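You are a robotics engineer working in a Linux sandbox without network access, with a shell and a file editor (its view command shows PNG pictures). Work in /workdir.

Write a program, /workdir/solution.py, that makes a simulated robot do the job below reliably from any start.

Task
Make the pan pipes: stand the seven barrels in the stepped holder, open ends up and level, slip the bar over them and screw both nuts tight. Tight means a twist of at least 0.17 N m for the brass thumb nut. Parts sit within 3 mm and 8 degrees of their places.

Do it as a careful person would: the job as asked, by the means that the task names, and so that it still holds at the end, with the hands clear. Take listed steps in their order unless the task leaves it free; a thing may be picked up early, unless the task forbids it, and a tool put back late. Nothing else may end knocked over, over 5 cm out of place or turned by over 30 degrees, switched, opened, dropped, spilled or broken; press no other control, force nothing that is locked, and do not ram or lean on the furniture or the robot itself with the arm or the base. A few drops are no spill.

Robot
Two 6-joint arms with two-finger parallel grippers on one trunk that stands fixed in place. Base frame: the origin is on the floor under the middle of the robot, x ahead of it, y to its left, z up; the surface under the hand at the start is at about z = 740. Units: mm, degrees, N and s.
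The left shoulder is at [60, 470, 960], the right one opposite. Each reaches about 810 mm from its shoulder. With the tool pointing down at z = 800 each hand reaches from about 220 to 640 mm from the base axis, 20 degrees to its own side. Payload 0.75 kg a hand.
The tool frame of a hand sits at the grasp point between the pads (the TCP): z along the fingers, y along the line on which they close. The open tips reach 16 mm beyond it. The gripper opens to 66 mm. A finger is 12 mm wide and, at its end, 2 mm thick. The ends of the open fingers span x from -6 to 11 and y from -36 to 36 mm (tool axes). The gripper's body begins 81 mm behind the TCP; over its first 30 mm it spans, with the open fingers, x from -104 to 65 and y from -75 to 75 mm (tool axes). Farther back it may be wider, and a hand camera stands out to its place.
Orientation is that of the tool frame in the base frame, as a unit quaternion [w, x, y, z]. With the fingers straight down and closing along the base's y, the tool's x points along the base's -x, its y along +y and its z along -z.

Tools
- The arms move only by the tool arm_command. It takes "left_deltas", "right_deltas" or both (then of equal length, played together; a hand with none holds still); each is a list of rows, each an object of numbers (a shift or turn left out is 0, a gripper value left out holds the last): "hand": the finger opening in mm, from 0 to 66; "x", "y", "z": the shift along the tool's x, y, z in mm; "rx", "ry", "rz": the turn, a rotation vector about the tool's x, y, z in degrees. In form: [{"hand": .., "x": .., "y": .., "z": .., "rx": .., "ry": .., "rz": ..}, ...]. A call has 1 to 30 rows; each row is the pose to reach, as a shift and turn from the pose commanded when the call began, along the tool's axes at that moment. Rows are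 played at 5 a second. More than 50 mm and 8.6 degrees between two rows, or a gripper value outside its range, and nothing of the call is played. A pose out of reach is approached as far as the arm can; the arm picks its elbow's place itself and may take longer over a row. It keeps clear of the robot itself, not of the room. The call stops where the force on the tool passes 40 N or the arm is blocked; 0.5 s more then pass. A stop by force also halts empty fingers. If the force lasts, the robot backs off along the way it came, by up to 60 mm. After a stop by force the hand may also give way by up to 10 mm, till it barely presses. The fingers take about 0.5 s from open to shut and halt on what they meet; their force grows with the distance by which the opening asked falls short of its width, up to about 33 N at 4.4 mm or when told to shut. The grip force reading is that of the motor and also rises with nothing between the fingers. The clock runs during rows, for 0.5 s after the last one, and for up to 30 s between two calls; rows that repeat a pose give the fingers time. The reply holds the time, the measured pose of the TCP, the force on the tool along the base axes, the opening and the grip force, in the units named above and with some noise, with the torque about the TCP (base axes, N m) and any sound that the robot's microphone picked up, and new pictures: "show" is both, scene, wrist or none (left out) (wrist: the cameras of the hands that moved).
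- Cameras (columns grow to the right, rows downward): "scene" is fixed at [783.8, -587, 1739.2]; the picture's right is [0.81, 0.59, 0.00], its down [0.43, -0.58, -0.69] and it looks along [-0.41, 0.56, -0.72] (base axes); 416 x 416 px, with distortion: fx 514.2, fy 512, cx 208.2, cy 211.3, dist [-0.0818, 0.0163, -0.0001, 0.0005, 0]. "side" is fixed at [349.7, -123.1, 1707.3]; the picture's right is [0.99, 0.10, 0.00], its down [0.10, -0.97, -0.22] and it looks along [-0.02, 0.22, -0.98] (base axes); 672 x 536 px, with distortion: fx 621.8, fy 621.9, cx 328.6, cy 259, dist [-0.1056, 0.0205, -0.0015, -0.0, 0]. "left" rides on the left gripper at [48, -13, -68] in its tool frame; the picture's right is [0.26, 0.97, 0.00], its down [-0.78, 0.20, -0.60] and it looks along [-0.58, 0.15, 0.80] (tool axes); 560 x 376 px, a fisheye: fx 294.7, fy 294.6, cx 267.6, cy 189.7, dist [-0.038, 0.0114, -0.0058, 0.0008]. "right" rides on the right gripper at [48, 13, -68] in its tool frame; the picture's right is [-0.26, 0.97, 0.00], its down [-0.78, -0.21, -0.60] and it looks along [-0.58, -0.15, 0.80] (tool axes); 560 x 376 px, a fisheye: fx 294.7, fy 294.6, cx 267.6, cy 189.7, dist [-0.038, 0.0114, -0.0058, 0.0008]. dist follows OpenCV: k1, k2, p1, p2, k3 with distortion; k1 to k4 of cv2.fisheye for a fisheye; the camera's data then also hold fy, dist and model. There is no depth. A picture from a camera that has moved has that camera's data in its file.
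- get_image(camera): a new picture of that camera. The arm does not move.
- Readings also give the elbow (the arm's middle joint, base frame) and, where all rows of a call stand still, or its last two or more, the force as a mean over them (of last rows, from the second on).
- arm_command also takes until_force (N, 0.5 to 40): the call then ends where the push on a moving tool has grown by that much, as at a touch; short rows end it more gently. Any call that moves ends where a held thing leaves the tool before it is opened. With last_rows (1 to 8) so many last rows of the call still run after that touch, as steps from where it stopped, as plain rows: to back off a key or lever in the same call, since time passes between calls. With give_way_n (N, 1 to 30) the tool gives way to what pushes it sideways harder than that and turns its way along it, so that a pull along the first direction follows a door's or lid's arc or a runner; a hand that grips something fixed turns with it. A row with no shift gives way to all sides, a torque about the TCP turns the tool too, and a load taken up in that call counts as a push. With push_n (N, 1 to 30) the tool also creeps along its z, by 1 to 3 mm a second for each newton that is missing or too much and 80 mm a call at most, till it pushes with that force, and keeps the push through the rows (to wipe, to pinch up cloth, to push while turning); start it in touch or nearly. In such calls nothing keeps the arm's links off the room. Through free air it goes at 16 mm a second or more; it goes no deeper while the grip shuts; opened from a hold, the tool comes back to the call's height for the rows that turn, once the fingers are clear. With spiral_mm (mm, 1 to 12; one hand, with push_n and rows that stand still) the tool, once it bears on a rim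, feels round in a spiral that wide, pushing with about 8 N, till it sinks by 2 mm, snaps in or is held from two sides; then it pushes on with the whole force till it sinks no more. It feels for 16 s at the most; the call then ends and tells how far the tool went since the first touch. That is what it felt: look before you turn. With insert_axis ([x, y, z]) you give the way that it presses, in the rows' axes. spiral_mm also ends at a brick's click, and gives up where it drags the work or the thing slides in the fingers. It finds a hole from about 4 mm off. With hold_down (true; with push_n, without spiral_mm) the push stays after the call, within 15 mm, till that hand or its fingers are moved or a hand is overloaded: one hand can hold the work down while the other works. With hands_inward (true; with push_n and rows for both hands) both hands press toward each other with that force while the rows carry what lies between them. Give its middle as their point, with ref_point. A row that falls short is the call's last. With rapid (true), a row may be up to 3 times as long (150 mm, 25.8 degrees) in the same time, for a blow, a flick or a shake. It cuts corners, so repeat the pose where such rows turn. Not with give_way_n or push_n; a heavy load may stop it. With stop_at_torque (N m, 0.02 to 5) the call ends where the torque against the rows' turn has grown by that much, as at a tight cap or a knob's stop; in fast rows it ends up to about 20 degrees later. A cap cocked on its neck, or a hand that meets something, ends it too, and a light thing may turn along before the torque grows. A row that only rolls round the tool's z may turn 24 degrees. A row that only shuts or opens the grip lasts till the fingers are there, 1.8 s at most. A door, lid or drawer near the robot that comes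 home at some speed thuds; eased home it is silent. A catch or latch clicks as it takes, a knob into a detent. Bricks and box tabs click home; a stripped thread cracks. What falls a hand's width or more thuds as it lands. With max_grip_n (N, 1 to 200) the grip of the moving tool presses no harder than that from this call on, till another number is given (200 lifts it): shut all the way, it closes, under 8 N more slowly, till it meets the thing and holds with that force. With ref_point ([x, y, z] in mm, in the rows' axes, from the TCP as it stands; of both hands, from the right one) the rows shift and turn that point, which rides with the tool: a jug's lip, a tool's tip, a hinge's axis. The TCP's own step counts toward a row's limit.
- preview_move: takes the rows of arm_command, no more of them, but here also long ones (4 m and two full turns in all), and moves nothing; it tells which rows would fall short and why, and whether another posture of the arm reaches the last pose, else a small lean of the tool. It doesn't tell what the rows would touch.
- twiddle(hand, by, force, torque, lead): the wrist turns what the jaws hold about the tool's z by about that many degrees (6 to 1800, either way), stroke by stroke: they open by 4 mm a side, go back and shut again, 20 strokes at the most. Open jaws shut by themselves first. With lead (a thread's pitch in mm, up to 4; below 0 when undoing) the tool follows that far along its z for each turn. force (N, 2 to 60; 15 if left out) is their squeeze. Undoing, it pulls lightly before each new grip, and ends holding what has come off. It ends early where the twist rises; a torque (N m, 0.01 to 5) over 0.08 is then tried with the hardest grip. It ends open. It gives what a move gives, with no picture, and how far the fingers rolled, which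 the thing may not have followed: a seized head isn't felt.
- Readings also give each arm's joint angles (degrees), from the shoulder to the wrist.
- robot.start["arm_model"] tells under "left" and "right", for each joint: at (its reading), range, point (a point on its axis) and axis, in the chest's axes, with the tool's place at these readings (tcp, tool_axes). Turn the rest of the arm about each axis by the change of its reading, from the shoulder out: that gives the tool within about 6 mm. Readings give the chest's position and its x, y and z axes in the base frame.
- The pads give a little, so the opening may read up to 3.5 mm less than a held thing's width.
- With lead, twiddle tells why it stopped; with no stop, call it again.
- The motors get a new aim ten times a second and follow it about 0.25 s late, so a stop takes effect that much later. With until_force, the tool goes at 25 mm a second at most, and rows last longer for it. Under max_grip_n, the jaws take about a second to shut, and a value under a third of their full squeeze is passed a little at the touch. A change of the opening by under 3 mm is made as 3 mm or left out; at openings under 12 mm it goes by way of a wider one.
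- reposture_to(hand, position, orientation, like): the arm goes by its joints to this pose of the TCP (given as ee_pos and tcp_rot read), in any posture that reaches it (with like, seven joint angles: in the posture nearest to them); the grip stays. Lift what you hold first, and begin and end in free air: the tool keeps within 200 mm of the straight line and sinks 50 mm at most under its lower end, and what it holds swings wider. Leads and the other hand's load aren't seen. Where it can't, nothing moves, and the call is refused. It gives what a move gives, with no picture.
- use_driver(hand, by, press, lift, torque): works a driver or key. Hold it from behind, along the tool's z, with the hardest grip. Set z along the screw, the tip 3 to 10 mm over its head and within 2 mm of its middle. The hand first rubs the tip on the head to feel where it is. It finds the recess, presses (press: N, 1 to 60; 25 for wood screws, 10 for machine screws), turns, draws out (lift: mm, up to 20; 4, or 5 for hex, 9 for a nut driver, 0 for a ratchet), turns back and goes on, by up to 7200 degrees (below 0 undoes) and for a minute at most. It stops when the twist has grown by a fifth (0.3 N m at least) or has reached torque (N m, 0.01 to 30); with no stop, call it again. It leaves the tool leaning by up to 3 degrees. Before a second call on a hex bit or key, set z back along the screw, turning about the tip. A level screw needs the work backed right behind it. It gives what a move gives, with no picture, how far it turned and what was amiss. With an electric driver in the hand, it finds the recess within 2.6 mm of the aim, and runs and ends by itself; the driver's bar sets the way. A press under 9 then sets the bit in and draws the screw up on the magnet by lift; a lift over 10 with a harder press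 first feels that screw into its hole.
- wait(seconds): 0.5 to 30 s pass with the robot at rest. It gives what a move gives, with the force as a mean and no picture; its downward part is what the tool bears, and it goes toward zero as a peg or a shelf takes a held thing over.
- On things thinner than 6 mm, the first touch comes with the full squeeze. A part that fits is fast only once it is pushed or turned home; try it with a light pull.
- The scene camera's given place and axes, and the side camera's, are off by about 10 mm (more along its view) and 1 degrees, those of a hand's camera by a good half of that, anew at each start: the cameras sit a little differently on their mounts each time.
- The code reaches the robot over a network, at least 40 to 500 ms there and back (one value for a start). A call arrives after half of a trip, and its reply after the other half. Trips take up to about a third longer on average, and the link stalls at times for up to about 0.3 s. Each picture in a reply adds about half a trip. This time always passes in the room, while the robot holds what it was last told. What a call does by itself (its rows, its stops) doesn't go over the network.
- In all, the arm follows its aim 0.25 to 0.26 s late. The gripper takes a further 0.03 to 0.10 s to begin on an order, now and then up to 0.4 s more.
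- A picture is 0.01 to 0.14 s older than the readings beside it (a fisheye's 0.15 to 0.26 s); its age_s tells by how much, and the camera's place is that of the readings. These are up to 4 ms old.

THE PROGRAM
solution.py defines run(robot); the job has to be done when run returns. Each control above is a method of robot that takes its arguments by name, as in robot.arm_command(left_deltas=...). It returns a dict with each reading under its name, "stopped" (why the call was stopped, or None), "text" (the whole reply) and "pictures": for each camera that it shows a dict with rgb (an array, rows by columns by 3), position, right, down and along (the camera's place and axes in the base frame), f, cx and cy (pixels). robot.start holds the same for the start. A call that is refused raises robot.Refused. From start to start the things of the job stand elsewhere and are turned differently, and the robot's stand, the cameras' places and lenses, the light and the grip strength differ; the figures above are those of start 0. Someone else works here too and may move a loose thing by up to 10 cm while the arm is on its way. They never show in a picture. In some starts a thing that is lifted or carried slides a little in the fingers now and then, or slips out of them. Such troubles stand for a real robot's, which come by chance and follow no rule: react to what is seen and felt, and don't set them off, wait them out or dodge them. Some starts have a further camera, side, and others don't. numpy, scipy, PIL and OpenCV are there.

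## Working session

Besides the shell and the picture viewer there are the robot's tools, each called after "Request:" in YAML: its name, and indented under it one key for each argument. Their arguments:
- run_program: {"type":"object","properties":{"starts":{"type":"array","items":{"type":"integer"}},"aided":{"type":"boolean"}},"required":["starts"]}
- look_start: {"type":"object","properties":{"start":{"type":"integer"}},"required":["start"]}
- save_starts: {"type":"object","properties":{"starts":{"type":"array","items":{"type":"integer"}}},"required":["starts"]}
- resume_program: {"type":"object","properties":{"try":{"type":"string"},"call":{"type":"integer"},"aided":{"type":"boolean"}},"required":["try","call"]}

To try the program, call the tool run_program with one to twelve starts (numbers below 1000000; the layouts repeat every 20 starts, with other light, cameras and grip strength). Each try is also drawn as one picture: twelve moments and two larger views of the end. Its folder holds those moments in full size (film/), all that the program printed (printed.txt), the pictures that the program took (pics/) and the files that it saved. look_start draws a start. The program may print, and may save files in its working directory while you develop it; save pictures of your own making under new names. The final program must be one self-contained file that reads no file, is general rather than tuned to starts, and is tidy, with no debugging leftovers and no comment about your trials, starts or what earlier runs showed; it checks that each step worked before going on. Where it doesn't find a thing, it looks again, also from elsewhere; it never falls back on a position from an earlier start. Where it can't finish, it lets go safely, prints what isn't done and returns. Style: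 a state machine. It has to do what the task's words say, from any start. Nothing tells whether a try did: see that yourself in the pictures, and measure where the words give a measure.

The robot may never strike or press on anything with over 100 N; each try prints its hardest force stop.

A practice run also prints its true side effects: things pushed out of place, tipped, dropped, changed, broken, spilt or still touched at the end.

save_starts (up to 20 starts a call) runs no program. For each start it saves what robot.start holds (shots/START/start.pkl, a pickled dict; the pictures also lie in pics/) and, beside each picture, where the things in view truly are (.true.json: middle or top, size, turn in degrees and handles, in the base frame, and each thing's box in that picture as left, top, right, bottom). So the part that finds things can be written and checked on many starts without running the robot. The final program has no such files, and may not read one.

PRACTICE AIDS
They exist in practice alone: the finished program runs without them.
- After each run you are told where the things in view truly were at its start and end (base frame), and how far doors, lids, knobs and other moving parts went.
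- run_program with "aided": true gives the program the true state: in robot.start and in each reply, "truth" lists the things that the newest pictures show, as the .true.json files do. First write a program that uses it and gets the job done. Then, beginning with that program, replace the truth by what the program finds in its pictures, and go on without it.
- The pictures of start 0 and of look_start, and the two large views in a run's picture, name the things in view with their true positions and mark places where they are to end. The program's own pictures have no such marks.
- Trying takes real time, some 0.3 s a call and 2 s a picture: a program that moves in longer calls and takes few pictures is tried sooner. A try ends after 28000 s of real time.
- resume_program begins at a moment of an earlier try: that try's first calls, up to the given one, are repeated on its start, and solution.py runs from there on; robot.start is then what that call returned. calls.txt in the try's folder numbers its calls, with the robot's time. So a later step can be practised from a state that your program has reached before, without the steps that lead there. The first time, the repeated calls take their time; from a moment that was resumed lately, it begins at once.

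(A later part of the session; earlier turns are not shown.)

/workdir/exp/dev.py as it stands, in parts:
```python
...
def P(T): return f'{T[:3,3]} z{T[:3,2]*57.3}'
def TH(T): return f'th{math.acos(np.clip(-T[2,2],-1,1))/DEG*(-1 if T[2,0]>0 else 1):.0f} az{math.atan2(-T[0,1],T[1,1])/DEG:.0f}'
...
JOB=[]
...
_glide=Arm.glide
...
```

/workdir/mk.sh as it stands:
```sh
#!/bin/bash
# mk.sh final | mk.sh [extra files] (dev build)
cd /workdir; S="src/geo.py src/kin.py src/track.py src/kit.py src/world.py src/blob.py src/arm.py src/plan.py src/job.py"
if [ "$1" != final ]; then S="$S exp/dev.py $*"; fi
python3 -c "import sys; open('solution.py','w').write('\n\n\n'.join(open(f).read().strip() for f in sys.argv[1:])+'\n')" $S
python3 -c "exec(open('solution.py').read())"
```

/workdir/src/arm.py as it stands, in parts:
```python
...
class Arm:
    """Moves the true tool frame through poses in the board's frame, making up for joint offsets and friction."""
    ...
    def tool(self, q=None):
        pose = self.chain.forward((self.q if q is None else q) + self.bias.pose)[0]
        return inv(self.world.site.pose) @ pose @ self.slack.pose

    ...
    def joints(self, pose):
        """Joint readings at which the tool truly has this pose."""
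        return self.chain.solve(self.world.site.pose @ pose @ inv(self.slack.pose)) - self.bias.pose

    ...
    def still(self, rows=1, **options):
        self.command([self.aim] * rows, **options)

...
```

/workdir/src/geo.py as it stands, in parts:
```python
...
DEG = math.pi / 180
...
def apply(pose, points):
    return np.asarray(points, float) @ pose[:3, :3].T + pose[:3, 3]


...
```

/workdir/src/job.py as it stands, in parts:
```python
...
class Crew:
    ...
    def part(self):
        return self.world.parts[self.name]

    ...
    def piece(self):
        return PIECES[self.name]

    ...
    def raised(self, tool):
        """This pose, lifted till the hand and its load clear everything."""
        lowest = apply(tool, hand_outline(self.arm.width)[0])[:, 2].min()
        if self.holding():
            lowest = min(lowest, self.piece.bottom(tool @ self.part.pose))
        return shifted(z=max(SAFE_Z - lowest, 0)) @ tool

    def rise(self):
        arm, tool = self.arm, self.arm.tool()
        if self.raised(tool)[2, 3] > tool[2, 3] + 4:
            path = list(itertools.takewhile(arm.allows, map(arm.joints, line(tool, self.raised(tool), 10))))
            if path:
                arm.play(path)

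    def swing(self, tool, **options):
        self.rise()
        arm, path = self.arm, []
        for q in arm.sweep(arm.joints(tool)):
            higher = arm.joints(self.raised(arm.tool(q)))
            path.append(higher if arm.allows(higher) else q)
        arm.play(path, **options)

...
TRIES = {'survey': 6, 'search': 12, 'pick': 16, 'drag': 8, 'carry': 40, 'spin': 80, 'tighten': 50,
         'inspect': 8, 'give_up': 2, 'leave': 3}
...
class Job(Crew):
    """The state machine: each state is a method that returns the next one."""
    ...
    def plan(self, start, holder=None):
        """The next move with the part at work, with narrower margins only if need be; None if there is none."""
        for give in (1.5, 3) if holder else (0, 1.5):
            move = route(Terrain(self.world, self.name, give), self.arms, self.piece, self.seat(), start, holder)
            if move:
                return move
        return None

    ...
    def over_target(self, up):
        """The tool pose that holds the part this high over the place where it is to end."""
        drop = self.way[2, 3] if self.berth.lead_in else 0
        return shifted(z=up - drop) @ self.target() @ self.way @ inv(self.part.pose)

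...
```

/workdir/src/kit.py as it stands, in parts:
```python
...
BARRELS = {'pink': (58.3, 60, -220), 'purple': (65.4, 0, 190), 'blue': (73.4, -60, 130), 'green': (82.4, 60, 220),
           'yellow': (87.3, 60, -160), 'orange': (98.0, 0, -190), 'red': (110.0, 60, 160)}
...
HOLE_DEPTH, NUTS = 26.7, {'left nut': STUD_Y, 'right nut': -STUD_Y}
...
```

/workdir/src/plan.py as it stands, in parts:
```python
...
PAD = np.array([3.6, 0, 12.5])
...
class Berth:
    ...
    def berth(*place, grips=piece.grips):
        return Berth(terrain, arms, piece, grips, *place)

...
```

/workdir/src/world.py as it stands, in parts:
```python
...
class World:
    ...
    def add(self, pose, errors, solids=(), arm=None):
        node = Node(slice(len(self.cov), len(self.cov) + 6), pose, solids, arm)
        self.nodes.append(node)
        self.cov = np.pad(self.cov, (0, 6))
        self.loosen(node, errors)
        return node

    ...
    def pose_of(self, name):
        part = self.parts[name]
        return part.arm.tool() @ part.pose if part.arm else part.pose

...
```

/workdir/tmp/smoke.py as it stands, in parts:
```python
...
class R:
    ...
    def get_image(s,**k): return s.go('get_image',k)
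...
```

View /workdir/runs/038_start621/film.png

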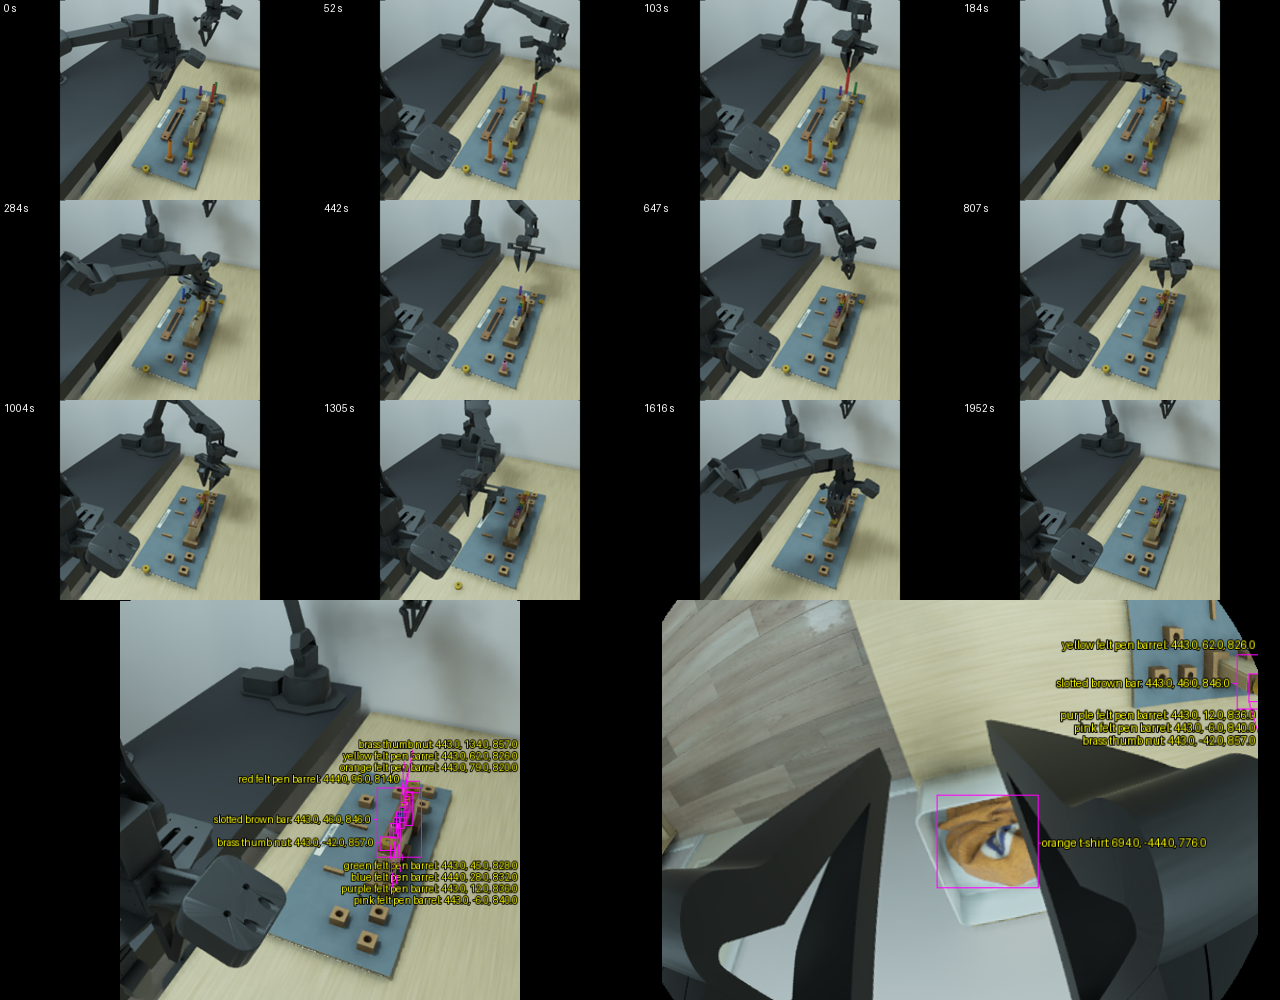

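View /workdir/v/a.png

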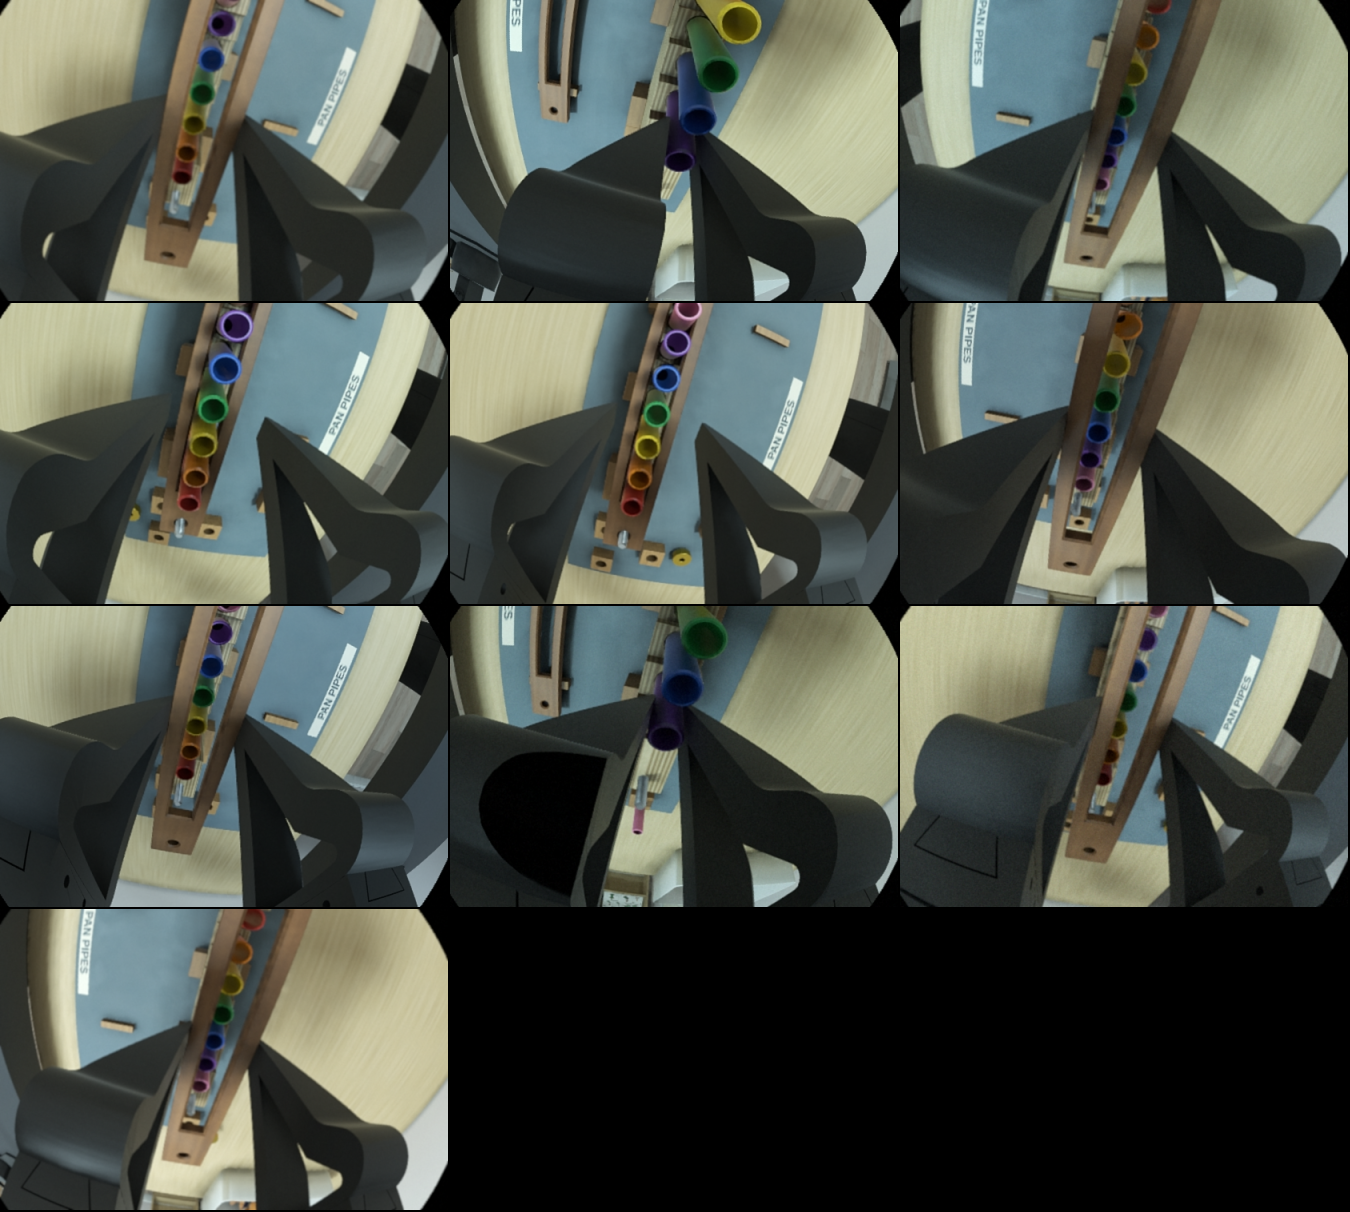

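```bash
cd /workdir; cat > exp/x_drop.py <<'EOF'

_carry=Job.carry; DONE=set(); DROPS={}
def carry(s):
    if not DROPS:
        rng=np.random.default_rng(int(abs(s.robot.start['left_ee_pos'][0])*10+abs(s.robot.start['right_ee_pos'][1])*100)+SEED)
        for n in rng.choice(list(BARRELS),NB,replace=False): DROPS[str(n)]=rng.uniform(.05,1)
        DROPS['bar']=rng.uniform(.05,1); print('DROPS',DROPS)
    if s.name in DROPS and s.name not in DONE:
        move=s.plan(s.part.pose,s.arm)
        if move:
            DONE.add(s.name); f=DROPS[s.name]; _,_,s.berth,s.way=move
            goal=s.arm.joints(s.raised(s.over_target(s.berth.lead_in+30))); s.rise()
            s.swing(s.arm.tool(s.arm.q+(goal-s.arm.q)*f))
            s.arm.still(3,hand=s.piece.width+12); s.arm.still(3,hand=0); s.robot.wait(seconds=2)
            o=s.robot.get_image(camera='scene'); key='brown bar' if s.name=='bar' else s.name+' felt'
            bs=[t for c in s.robot.log for t in c[2].get('truth') or [] if 'board' in t['name']]; b=np.array(bs[-1]['centre'],float); b[2]=740
            print('DROPPED',s.name,'t',s.robot.t,'call',s.robot.n(),'%.2f'%f,P(s.world.pose_of(s.name)),[(t['centre']-b,t['tilt'],t.get('yaw')) for t in o.get('truth') or [] if key in t['name']])
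    return _carry(s)
carry.__name__='carry'; Job.carry=carry
_settle=Job.settle
def settle(s):
    if s.name in DONE: print('RECOVERED',s.name,'t',s.robot.t)
    _settle(s)
Job.settle=settle
_choose=Job.choose
def choose(s):
    st=_choose(s)
    return s.leave if s.name in NUTS else st
Job.choose=choose
_way_out=way_out
def way_out(terrain,arms,piece,pose):
    m=_way_out(terrain,arms,piece,pose)
    print('   WAY from',P(pose),m and (m[0].side,TH(m[2]),'lean %.0f'%(math.asin(m[2][2,1])/DEG),m[1],m[3])); return m
def glide(s,poses,**k):
    n=len(s.robot.log); _glide(s,poses,**k); job=JOB[0]
    print('      glide',len(poses),'F',[c[2][s.side+'_force'] for c in s.robot.log[n:]],'miss',apply(s.tool(),PAD)-apply(poses[-1],PAD))
Arm.glide=glide
TRIES.update(search=5,pick=9,drag=4)
SEED=1; NB=3; CAP=1500; REALCAP=1500
EOF
./mk.sh exp/x_drop.py
```

```text
(no output)
```

Request:
run_program:
  starts: [1,2,3,8,9,10,14,18]
  aided: true

```text
start 1: the program ran to its end; ended at 631 s after 155 calls; force stops 0; side effects: none; picture: runs/039_start1/film.png
truly, at the start (base frame, mm): red felt pen barrel middle [458.0, 205.0, 806.0], turned -90.0 degrees; orange felt pen barrel middle [398.0, -145.0, 800.0], turned -90.0 degrees; yellow felt pen barrel middle [458.0, -115.0, 794.0], turned -90.0 degrees; green felt pen barrel middle [458.0, 265.0, 792.0], turned -90.0 degrees; blue felt pen barrel middle [338.0, 175.0, 788.0], turned -90.0 degrees; purple felt pen barrel middle [398.0, 235.0, 784.0], turned -90.0 degrees; pink felt pen barrel middle [458.0, -175.0, 780.0], turned -90.0 degrees; slotted brown bar middle [348.0, 25.0, 763.0], turned -90.0 degrees; brass thumb nut middle [497.0, 234.0, 758.0], turned -176.0 degrees; brass thumb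 nut middle [342.0, -214.0, 758.0], turned -142.0 degrees; stepped pipe holder middle [443.0, 45.0, 806.0], turned -90.0 degrees; pan pipes kit board middle [398.0, 45.0, 758.0], turned -90.0 degrees
truly, at the end (base frame, mm): red felt pen barrel middle [443.0, 97.0, 814.0], turned -15.0 degrees; orange felt pen barrel middle [353.0, -77.0, 757.0], turned -38.0 degrees; yellow felt pen barrel middle [458.0, -115.0, 794.0], turned -90.0 degrees; green felt pen barrel middle [458.0, 265.0, 792.0], turned -90.0 degrees; blue felt pen barrel middle [338.0, 175.0, 788.0], turned -90.0 degrees; purple felt pen barrel middle [398.0, 235.0, 784.0], turned -90.0 degrees; pink felt pen barrel middle [458.0, -175.0, 780.0], turned -90.0 degrees; slotted brown bar middle [343.0, 26.0, 763.0], turned -95.0 degrees; brass thumb nut middle [497.0, 234.0, 758.0], turned -176.0 degrees; brass thumb nut middle [342.0, -214.0, 758.0], turned -142.0 degrees; orange t-shirt middle [694.0, -444.0, 776.0], its own corners (two of the hem, then the upper outer ends) [[698.0, -523.0, 745.0], [690.0, -451.0, 745.0], [792.0, -394.0, 745.0], [617.0, -499.0, 745.0]], the middle of its top edge [717.0, -360.0, 749.0], 20% lying open
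...........................................................
............................................................
............................................................
............................................................
............................................................
............................................................
............................................................
............................................................
............................................................
............................................................
............................................................
............................................................
............................................................
............................................................
............................................................
............................................................
............................................................
............................................................
............................................................
............................................................
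............................................................
............................................................
............................................................
............................................................
............................................................
............................................................
............................................................
............................................................
............................................................
............................................................
............................................................
............................................................
............................................................
............................................................
............................................................
............................................................
............................................................
............................................................
............................................................
............................................................
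............................................................

start 2: the program ran to its end; ended at 1255 s after 267 calls; force stops 0; side effects: none; picture: runs/039_start2/film.png
truly, at the start (base frame, mm): red felt pen barrel middle [508.0, 205.0, 806.0], turned -90.0 degrees; orange felt pen barrel middle [448.0, -145.0, 800.0], turned -90.0 degrees; yellow felt pen barrel middle [508.0, -115.0, 794.0], turned -90.0 degrees; green felt pen barrel middle [508.0, 265.0, 792.0], turned -90.0 degrees; blue felt pen barrel middle [388.0, 175.0, 788.0], turned -90.0 degrees; purple felt pen barrel middle [448.0, 235.0, 784.0], turned -90.0 degrees; pink felt pen barrel middle [508.0, -175.0, 780.0], turned -90.0 degrees; slotted brown bar middle [398.0, 25.0, 763.0], turned -90.0 degrees; brass thumb nut middle [409.0, 233.0, 758.0], turned 81.0 degrees; brass thumb nut middle [502.0, -275.0, 747.0], turned 123.0 degrees; stepped pipe holder middle [493.0, 45.0, 806.0], turned -90.0 degrees; pan pipes kit board middle [448.0, 45.0, 758.0], turned -90.0 degrees
truly, at the end (base frame, mm): red felt pen barrel middle [403.0, 59.0, 773.0], turned -78.0 degrees; orange felt pen barrel middle [448.0, -145.0, 800.0], turned -90.0 degrees; yellow felt pen barrel middle [508.0, -115.0, 794.0], turned -90.0 degrees; green felt pen barrel middle [508.0, 265.0, 792.0], turned -90.0 degrees; blue felt pen barrel middle [388.0, 175.0, 788.0], turned -90.0 degrees; purple felt pen barrel middle [448.0, 235.0, 784.0], turned -90.0 degrees; pink felt pen barrel middle [508.0, -175.0, 780.0], turned -90.0 degrees; slotted brown bar middle [398.0, 25.0, 763.0], turned -90.0 degrees; brass thumb nut middle [409.0, 233.0, 758.0], turned 81.0 degrees; brass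 thumb nut middle [502.0, -275.0, 747.0], turned 123.0 degrees
...........................................................
............................................................
............................................................
............................................................
............................................................
............................................................
............................................................
............................................................
............................................................
............................................................
............................................................
............................................................
............................................................
............................................................
............................................................
............................................................
............................................................
............................................................
............................................................
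............................................................
............................................................
............................................................
............................................................
............................................................
............................................................
............................................................
............................................................
............................................................
............................................................
............................................................
............................................................
............................................................
............................................................
............................................................
............................................................
............................................................
............................................................
............................................................
............................................................
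............................................................
............................................................

start 3: the program ran to its end; ended at 966 s after 265 calls; force stops 0; side effects: none; picture: runs/039_start3/film.png
truly, at the start (base frame, mm): red felt pen barrel middle [408.0, 205.0, 806.0], turned -90.0 degrees; orange felt pen barrel middle [348.0, -145.0, 800.0], turned -90.0 degrees; yellow felt pen barrel middle [408.0, -115.0, 794.0], turned -90.0 degrees; green felt pen barrel middle [408.0, 265.0, 792.0], turned -90.0 degrees; blue felt pen barrel middle [288.0, 175.0, 788.0], turned -90.0 degrees; purple felt pen barrel middle [348.0, 235.0, 784.0], turned -90.0 degrees; pink felt pen barrel middle [408.0, -175.0, 780.0], turned -90.0 degrees; slotted brown bar middle [298.0, 25.0, 763.0], turned -90.0 degrees; brass thumb nut middle [300.0, 236.0, 758.0], turned -54.0 degrees; brass thumb nut middle [285.0, -249.0, 747.0], turned 85.0 degrees; stepped pipe holder middle [393.0, 45.0, 806.0], turned -90.0 degrees; pan pipes kit board middle [348.0, 45.0, 758.0], turned -90.0 degrees
truly, at the end (base frame, mm): red felt pen barrel middle [394.0, 97.0, 814.0], turned -106.0 degrees; orange felt pen barrel middle [668.0, 31.0, 746.0], turned 172.0 degrees; yellow felt pen barrel middle [408.0, -115.0, 794.0], turned -90.0 degrees; green felt pen barrel middle [408.0, 265.0, 792.0], turned -90.0 degrees; blue felt pen barrel middle [288.0, 175.0, 788.0], turned -90.0 degrees; purple felt pen barrel middle [348.0, 235.0, 784.0], turned -90.0 degrees; pink felt pen barrel middle [408.0, -175.0, 780.0], turned -90.0 degrees; slotted brown bar middle [298.0, 25.0, 763.0], turned -90.0 degrees; brass thumb nut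 middle [300.0, 236.0, 758.0], turned -54.0 degrees; brass thumb nut middle [285.0, -249.0, 747.0], turned 85.0 degrees; orange t-shirt middle [644.0, -444.0, 776.0], its own corners (two of the hem, then the upper outer ends) [[648.0, -523.0, 745.0], [640.0, -451.0, 745.0], [742.0, -394.0, 745.0], [567.0, -499.0, 745.0]], the middle of its top edge [667.0, -360.0, 749.0], 20% lying open; white washing tub middle [653.0, -447.0, 780.0], turned 0.0 degrees
...........................................................
............................................................
............................................................
............................................................
............................................................
............................................................
............................................................
............................................................
............................................................
............................................................
............................................................
............................................................
............................................................
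............................................................
............................................................
............................................................
............................................................
............................................................
............................................................
............................................................
............................................................
............................................................
............................................................
............................................................
............................................................
............................................................
............................................................
............................................................
............................................................
............................................................
............................................................
............................................................
............................................................
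............................................................
............................................................
............................................................
............................................................
............................................................
............................................................
............................................................
............................................................

start 8: the program ran to its end; ended at 588 s after 166 calls; force stops 0; side effects: none; picture: runs/039_start8/film.png
truly, at the start (base frame, mm): red felt pen barrel middle [458.0, 305.0, 806.0], turned -90.0 degrees; orange felt pen barrel middle [398.0, -45.0, 800.0], turned -90.0 degrees; yellow felt pen barrel middle [458.0, -15.0, 794.0], turned -90.0 degrees; green felt pen barrel middle [458.0, 365.0, 792.0], turned -90.0 degrees; blue felt pen barrel middle [338.0, 275.0, 788.0], turned -90.0 degrees; purple felt pen barrel middle [398.0, 335.0, 784.0], turned -90.0 degrees; pink felt pen barrel middle [458.0, -75.0, 780.0], turned -90.0 degrees; slotted brown bar middle [348.0, 125.0, 763.0], turned -90.0 degrees; brass thumb nut middle [322.0, 325.0, 758.0], turned -87.0 degrees; brass thumb nut middle [363.0, -84.0, 758.0], turned -2.0 degrees; stepped pipe holder middle [443.0, 145.0, 806.0], turned -90.0 degrees; pan pipes kit board middle [398.0, 145.0, 758.0], turned -90.0 degrees
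truly, at the end (base frame, mm): red felt pen barrel middle [443.0, 197.0, 814.0], turned -56.0 degrees; orange felt pen barrel middle [444.0, 179.0, 820.0], turned 49.0 degrees; yellow felt pen barrel middle [613.0, 125.0, 746.0], turned 31.0 degrees; green felt pen barrel middle [458.0, 365.0, 792.0], turned -90.0 degrees; blue felt pen barrel middle [338.0, 275.0, 788.0], turned -90.0 degrees; purple felt pen barrel middle [398.0, 335.0, 784.0], turned -90.0 degrees; pink felt pen barrel middle [458.0, -75.0, 780.0], turned -90.0 degrees; slotted brown bar middle [348.0, 125.0, 763.0], turned -90.0 degrees; brass thumb nut middle [322.0, 325.0, 758.0], turned -87.0 degrees; brass thumb nut middle [363.0, -84.0, 758.0], turned -2.0 degrees; stepped pipe holder middle [443.0, 145.0, 806.0], turned -90.0 degrees; pan pipes kit board middle [398.0, 145.0, 758.0], turned -90.0 degrees
...........................................................
............................................................
............................................................
............................................................
............................................................
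............................................................
............................................................
............................................................
............................................................
............................................................
............................................................
............................................................
............................................................
............................................................
............................................................
............................................................
............................................................
............................................................
............................................................
............................................................
............................................................
............................................................
............................................................
............................................................
............................................................
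............................................................
............................................................
............................................................
............................................................
............................................................
............................................................
............................................................
............................................................
............................................................
............................................................
............................................................
............................................................
............................................................
............................................................
............................................................
............................................................

start 9: the program ran to its end; ended at 1221 s after 400 calls; force stops 0; side effects: pipe bar is still touched; picture: runs/039_start9/film.png
truly, at the start (base frame, mm): red felt pen barrel middle [458.0, 255.0, 806.0], turned -90.0 degrees; orange felt pen barrel middle [398.0, -95.0, 800.0], turned -90.0 degrees; yellow felt pen barrel middle [458.0, -65.0, 794.0], turned -90.0 degrees; green felt pen barrel middle [458.0, 315.0, 792.0], turned -90.0 degrees; blue felt pen barrel middle [338.0, 225.0, 788.0], turned -90.0 degrees; purple felt pen barrel middle [398.0, 285.0, 784.0], turned -90.0 degrees; pink felt pen barrel middle [458.0, -125.0, 780.0], turned -90.0 degrees; slotted brown bar middle [348.0, 75.0, 763.0], turned -90.0 degrees; brass thumb nut middle [290.0, 248.0, 758.0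], turned -175.0 degrees; brass thumb nut middle [321.0, -154.0, 758.0], turned -110.0 degrees; stepped pipe holder middle [443.0, 95.0, 806.0], turned -90.0 degrees; pan pipes kit board middle [398.0, 95.0, 758.0], turned -90.0 degrees
truly, at the end (base frame, mm): red felt pen barrel middle [443.0, 146.0, 814.0], turned 105.0 degrees; orange felt pen barrel middle [442.0, 129.0, 820.0], turned -120.0 degrees; yellow felt pen barrel middle [442.0, 112.0, 826.0], turned -135.0 degrees; green felt pen barrel middle [442.0, 94.0, 828.0], turned -165.0 degrees; blue felt pen barrel middle [443.0, 78.0, 832.0], turned -45.0 degrees; purple felt pen barrel middle [443.0, 60.0, 836.0], turned -73.0 degrees; pink felt pen barrel middle [442.0, 43.0, 840.0], turned -135.0 degrees; slotted brown bar middle [352.0, 121.0, 792.0], turned -78.0 degrees; brass thumb nut middle [290.0, 248.0, 758.0], turned -175.0 degrees; brass thumb nut middle [321.0, -154.0, 758.0], turned -110.0 degrees; pan pipes kit board middle [398.0, 95.0, 758.0], turned -90.0 degrees; stepped pipe holder middle [443.0, 94.0, 806.0], turned -90.0 degrees; orange t-shirt middle [694.0, -394.0, 776.0], its own corners (two of the hem, then the upper outer ends) [[698.0, -473.0, 745.0], [690.0, -401.0, 745.0], [792.0, -345.0, 745.0], [617.0, -449.0, 745.0]], the middle of its top edge [717.0, -310.0, 749.0], 20% lying open
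...........................................................
............................................................
............................................................
............................................................
............................................................
............................................................
............................................................
............................................................
............................................................
............................................................
............................................................
............................................................
............................................................
............................................................
............................................................
............................................................
............................................................
............................................................
............................................................
............................................................
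............................................................
............................................................
............................................................
............................................................
............................................................
............................................................
............................................................
............................................................
............................................................
............................................................
............................................................
............................................................
............................................................
............................................................
............................................................
............................................................
............................................................
............................................................
............................................................
............................................................
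............................................................

start 10: the program ran to its end; ended at 458 s after 112 calls; force stops 0; side effects: none; picture: runs/039_start10/film.png
truly, at the start (base frame, mm): red felt pen barrel middle [408.0, 255.0, 806.0], turned -90.0 degrees; orange felt pen barrel middle [348.0, -95.0, 800.0], turned -90.0 degrees; yellow felt pen barrel middle [408.0, -65.0, 794.0], turned -90.0 degrees; green felt pen barrel middle [408.0, 315.0, 792.0], turned -90.0 degrees; blue felt pen barrel middle [288.0, 225.0, 788.0], turned -90.0 degrees; purple felt pen barrel middle [348.0, 285.0, 784.0], turned -90.0 degrees; pink felt pen barrel middle [408.0, -125.0, 780.0], turned -90.0 degrees; slotted brown bar middle [298.0, 75.0, 763.0], turned -90.0 degrees; brass thumb nut middle [270.0, 288.0, 758.0], turned 119.0 degrees; brass thumb nut middle [497.0, -123.0, 747.0], turned -67.0 degrees; stepped pipe holder middle [393.0, 95.0, 806.0], turned -90.0 degrees; pan pipes kit board middle [348.0, 95.0, 758.0], turned -90.0 degrees
truly, at the end (base frame, mm): red felt pen barrel middle [748.0, 274.0, 746.0], turned 177.0 degrees; orange felt pen barrel middle [348.0, -95.0, 800.0], turned -90.0 degrees; yellow felt pen barrel middle [408.0, -65.0, 794.0], turned -90.0 degrees; green felt pen barrel middle [408.0, 315.0, 792.0], turned -91.0 degrees; blue felt pen barrel middle [288.0, 225.0, 788.0], turned -90.0 degrees; purple felt pen barrel middle [348.0, 285.0, 784.0], turned -90.0 degrees; pink felt pen barrel middle [408.0, -125.0, 780.0], turned -90.0 degrees; slotted brown bar middle [298.0, 75.0, 763.0], turned -90.0 degrees; brass thumb nut middle [270.0, 288.0, 758.0], turned 119.0 degrees; brass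 thumb nut middle [497.0, -123.0, 747.0], turned -67.0 degrees; orange t-shirt middle [644.0, -394.0, 776.0], its own corners (two of the hem, then the upper outer ends) [[648.0, -473.0, 745.0], [640.0, -401.0, 745.0], [742.0, -344.0, 745.0], [567.0, -449.0, 745.0]], the middle of its top edge [667.0, -310.0, 749.0], 20% lying open; white washing tub middle [653.0, -397.0, 780.0], turned 0.0 degrees
...........................................................
............................................................
............................................................
............................................................
............................................................
............................................................
............................................................
............................................................
............................................................
............................................................
............................................................
............................................................
............................................................
............................................................
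............................................................
............................................................
............................................................
............................................................
............................................................
............................................................
............................................................
............................................................
............................................................
............................................................
............................................................
............................................................
............................................................
............................................................
............................................................
............................................................
............................................................
............................................................
............................................................
............................................................
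............................................................
............................................................
............................................................
............................................................
............................................................
............................................................
............................................................

start 14: the program ran to its end; ended at 1077 s after 302 calls; force stops 0; side effects: none; picture: runs/039_start14/film.png
truly, at the start (base frame, mm): red felt pen barrel middle [458.0, 205.0, 806.0], turned -90.0 degrees; orange felt pen barrel middle [398.0, -145.0, 800.0], turned -90.0 degrees; yellow felt pen barrel middle [458.0, -115.0, 794.0], turned -90.0 degrees; green felt pen barrel middle [458.0, 265.0, 792.0], turned -90.0 degrees; blue felt pen barrel middle [338.0, 175.0, 788.0], turned -90.0 degrees; purple felt pen barrel middle [398.0, 235.0, 784.0], turned -90.0 degrees; pink felt pen barrel middle [458.0, -175.0, 780.0], turned -90.0 degrees; slotted brown bar middle [348.0, 25.0, 763.0], turned -90.0 degrees; brass thumb nut middle [328.0, 245.0, 758.0], turned 90.0 degrees; brass thumb nut middle [363.0, -211.0, 758.0], turned 53.0 degrees; stepped pipe holder middle [443.0, 45.0, 806.0], turned -90.0 degrees; pan pipes kit board middle [398.0, 45.0, 758.0], turned -90.0 degrees
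truly, at the end (base frame, mm): red felt pen barrel middle [443.0, 96.0, 814.0], turned -129.0 degrees; orange felt pen barrel middle [442.0, 79.0, 820.0], turned -151.0 degrees; yellow felt pen barrel middle [443.0, 62.0, 826.0], turned -15.0 degrees; green felt pen barrel middle [531.0, 67.0, 753.0], turned -66.0 degrees; blue felt pen barrel middle [338.0, 175.0, 788.0], turned -90.0 degrees; purple felt pen barrel middle [398.0, 235.0, 784.0], turned -90.0 degrees; pink felt pen barrel middle [458.0, -175.0, 780.0], turned -90.0 degrees; slotted brown bar middle [348.0, 25.0, 763.0], turned -90.0 degrees; brass thumb nut middle [328.0, 245.0, 758.0], turned 90.0 degrees; brass thumb nut middle [363.0, -211.0, 758.0], turned 53.0 degrees; orange t-shirt middle [694.0, -444.0, 776.0], its own corners (two of the hem, then the upper outer ends) [[698.0, -523.0, 745.0], [690.0, -451.0, 745.0], [792.0, -395.0, 745.0], [617.0, -499.0, 745.0]], the middle of its top edge [717.0, -360.0, 749.0], 20% lying open
...........................................................
............................................................
............................................................
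............................................................
............................................................
............................................................
............................................................
............................................................
............................................................
............................................................
............................................................
............................................................
............................................................
............................................................
............................................................
............................................................
............................................................
............................................................
............................................................
............................................................
............................................................
............................................................
............................................................
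............................................................
............................................................
............................................................
............................................................
............................................................
............................................................
............................................................
............................................................
............................................................
............................................................
............................................................
............................................................
............................................................
............................................................
............................................................
............................................................
............................................................
............................................................

start 18: the program ran to its end; ended at 830 s after 241 calls; force stops 0; side effects: none; picture: runs/039_start18/film.png
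truly, at the start (base frame, mm): red felt pen barrel middle [408.0, 255.0, 806.0], turned -90.0 degrees; orange felt pen barrel middle [348.0, -95.0, 800.0], turned -90.0 degrees; yellow felt pen barrel middle [408.0, -65.0, 794.0], turned -90.0 degrees; green felt pen barrel middle [408.0, 315.0, 792.0], turned -90.0 degrees; blue felt pen barrel middle [288.0, 225.0, 788.0], turned -90.0 degrees; purple felt pen barrel middle [348.0, 285.0, 784.0], turned -90.0 degrees; pink felt pen barrel middle [408.0, -125.0, 780.0], turned -90.0 degrees; slotted brown bar middle [298.0, 75.0, 763.0], turned -90.0 degrees; brass thumb nut middle [278.0, 295.0, 758.0], turned 90.0 degrees; brass thumb nut middle [386.0, -222.0, 747.0], turned 83.0 degrees; stepped pipe holder middle [393.0, 95.0, 806.0], turned -90.0 degrees; pan pipes kit board middle [348.0, 95.0, 758.0], turned -90.0 degrees
truly, at the end (base frame, mm): red felt pen barrel middle [393.0, 147.0, 814.0], turned -90.0 degrees; orange felt pen barrel middle [393.0, 130.0, 820.0], turned -106.0 degrees; yellow felt pen barrel middle [393.0, 113.0, 826.0], turned -135.0 degrees; green felt pen barrel middle [393.0, 95.0, 828.0], turned 99.0 degrees; blue felt pen barrel middle [358.0, 132.0, 788.0], turned -116.0 degrees; purple felt pen barrel middle [348.0, 285.0, 784.0], turned -90.0 degrees; pink felt pen barrel middle [408.0, -125.0, 780.0], turned -90.0 degrees; slotted brown bar middle [298.0, 75.0, 763.0], turned -90.0 degrees; brass thumb nut middle [278.0, 295.0, 758.0], turned 90.0 degrees; brass thumb nut middle [386.0, -222.0, 747.0], turned 83.0 degrees; orange t-shirt middle [644.0, -394.0, 776.0], its own corners (two of the hem, then the upper outer ends) [[648.0, -473.0, 745.0], [640.0, -401.0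, 745.0], [742.0, -345.0, 745.0], [567.0, -449.0, 745.0]], the middle of its top edge [667.0, -310.0, 749.0], 20% lying open; white washing tub middle [653.0, -397.0, 780.0], turned 0.0 degrees
...........................................................
............................................................
............................................................
............................................................
............................................................
............................................................
............................................................
............................................................
............................................................
............................................................
............................................................
............................................................
............................................................
............................................................
............................................................
............................................................
............................................................
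............................................................
............................................................
............................................................
............................................................
............................................................
............................................................
............................................................
............................................................
............................................................
............................................................
............................................................
............................................................
............................................................
............................................................
............................................................
............................................................
............................................................
............................................................
............................................................
............................................................
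............................................................
............................................................
............................................................
............................................................
```

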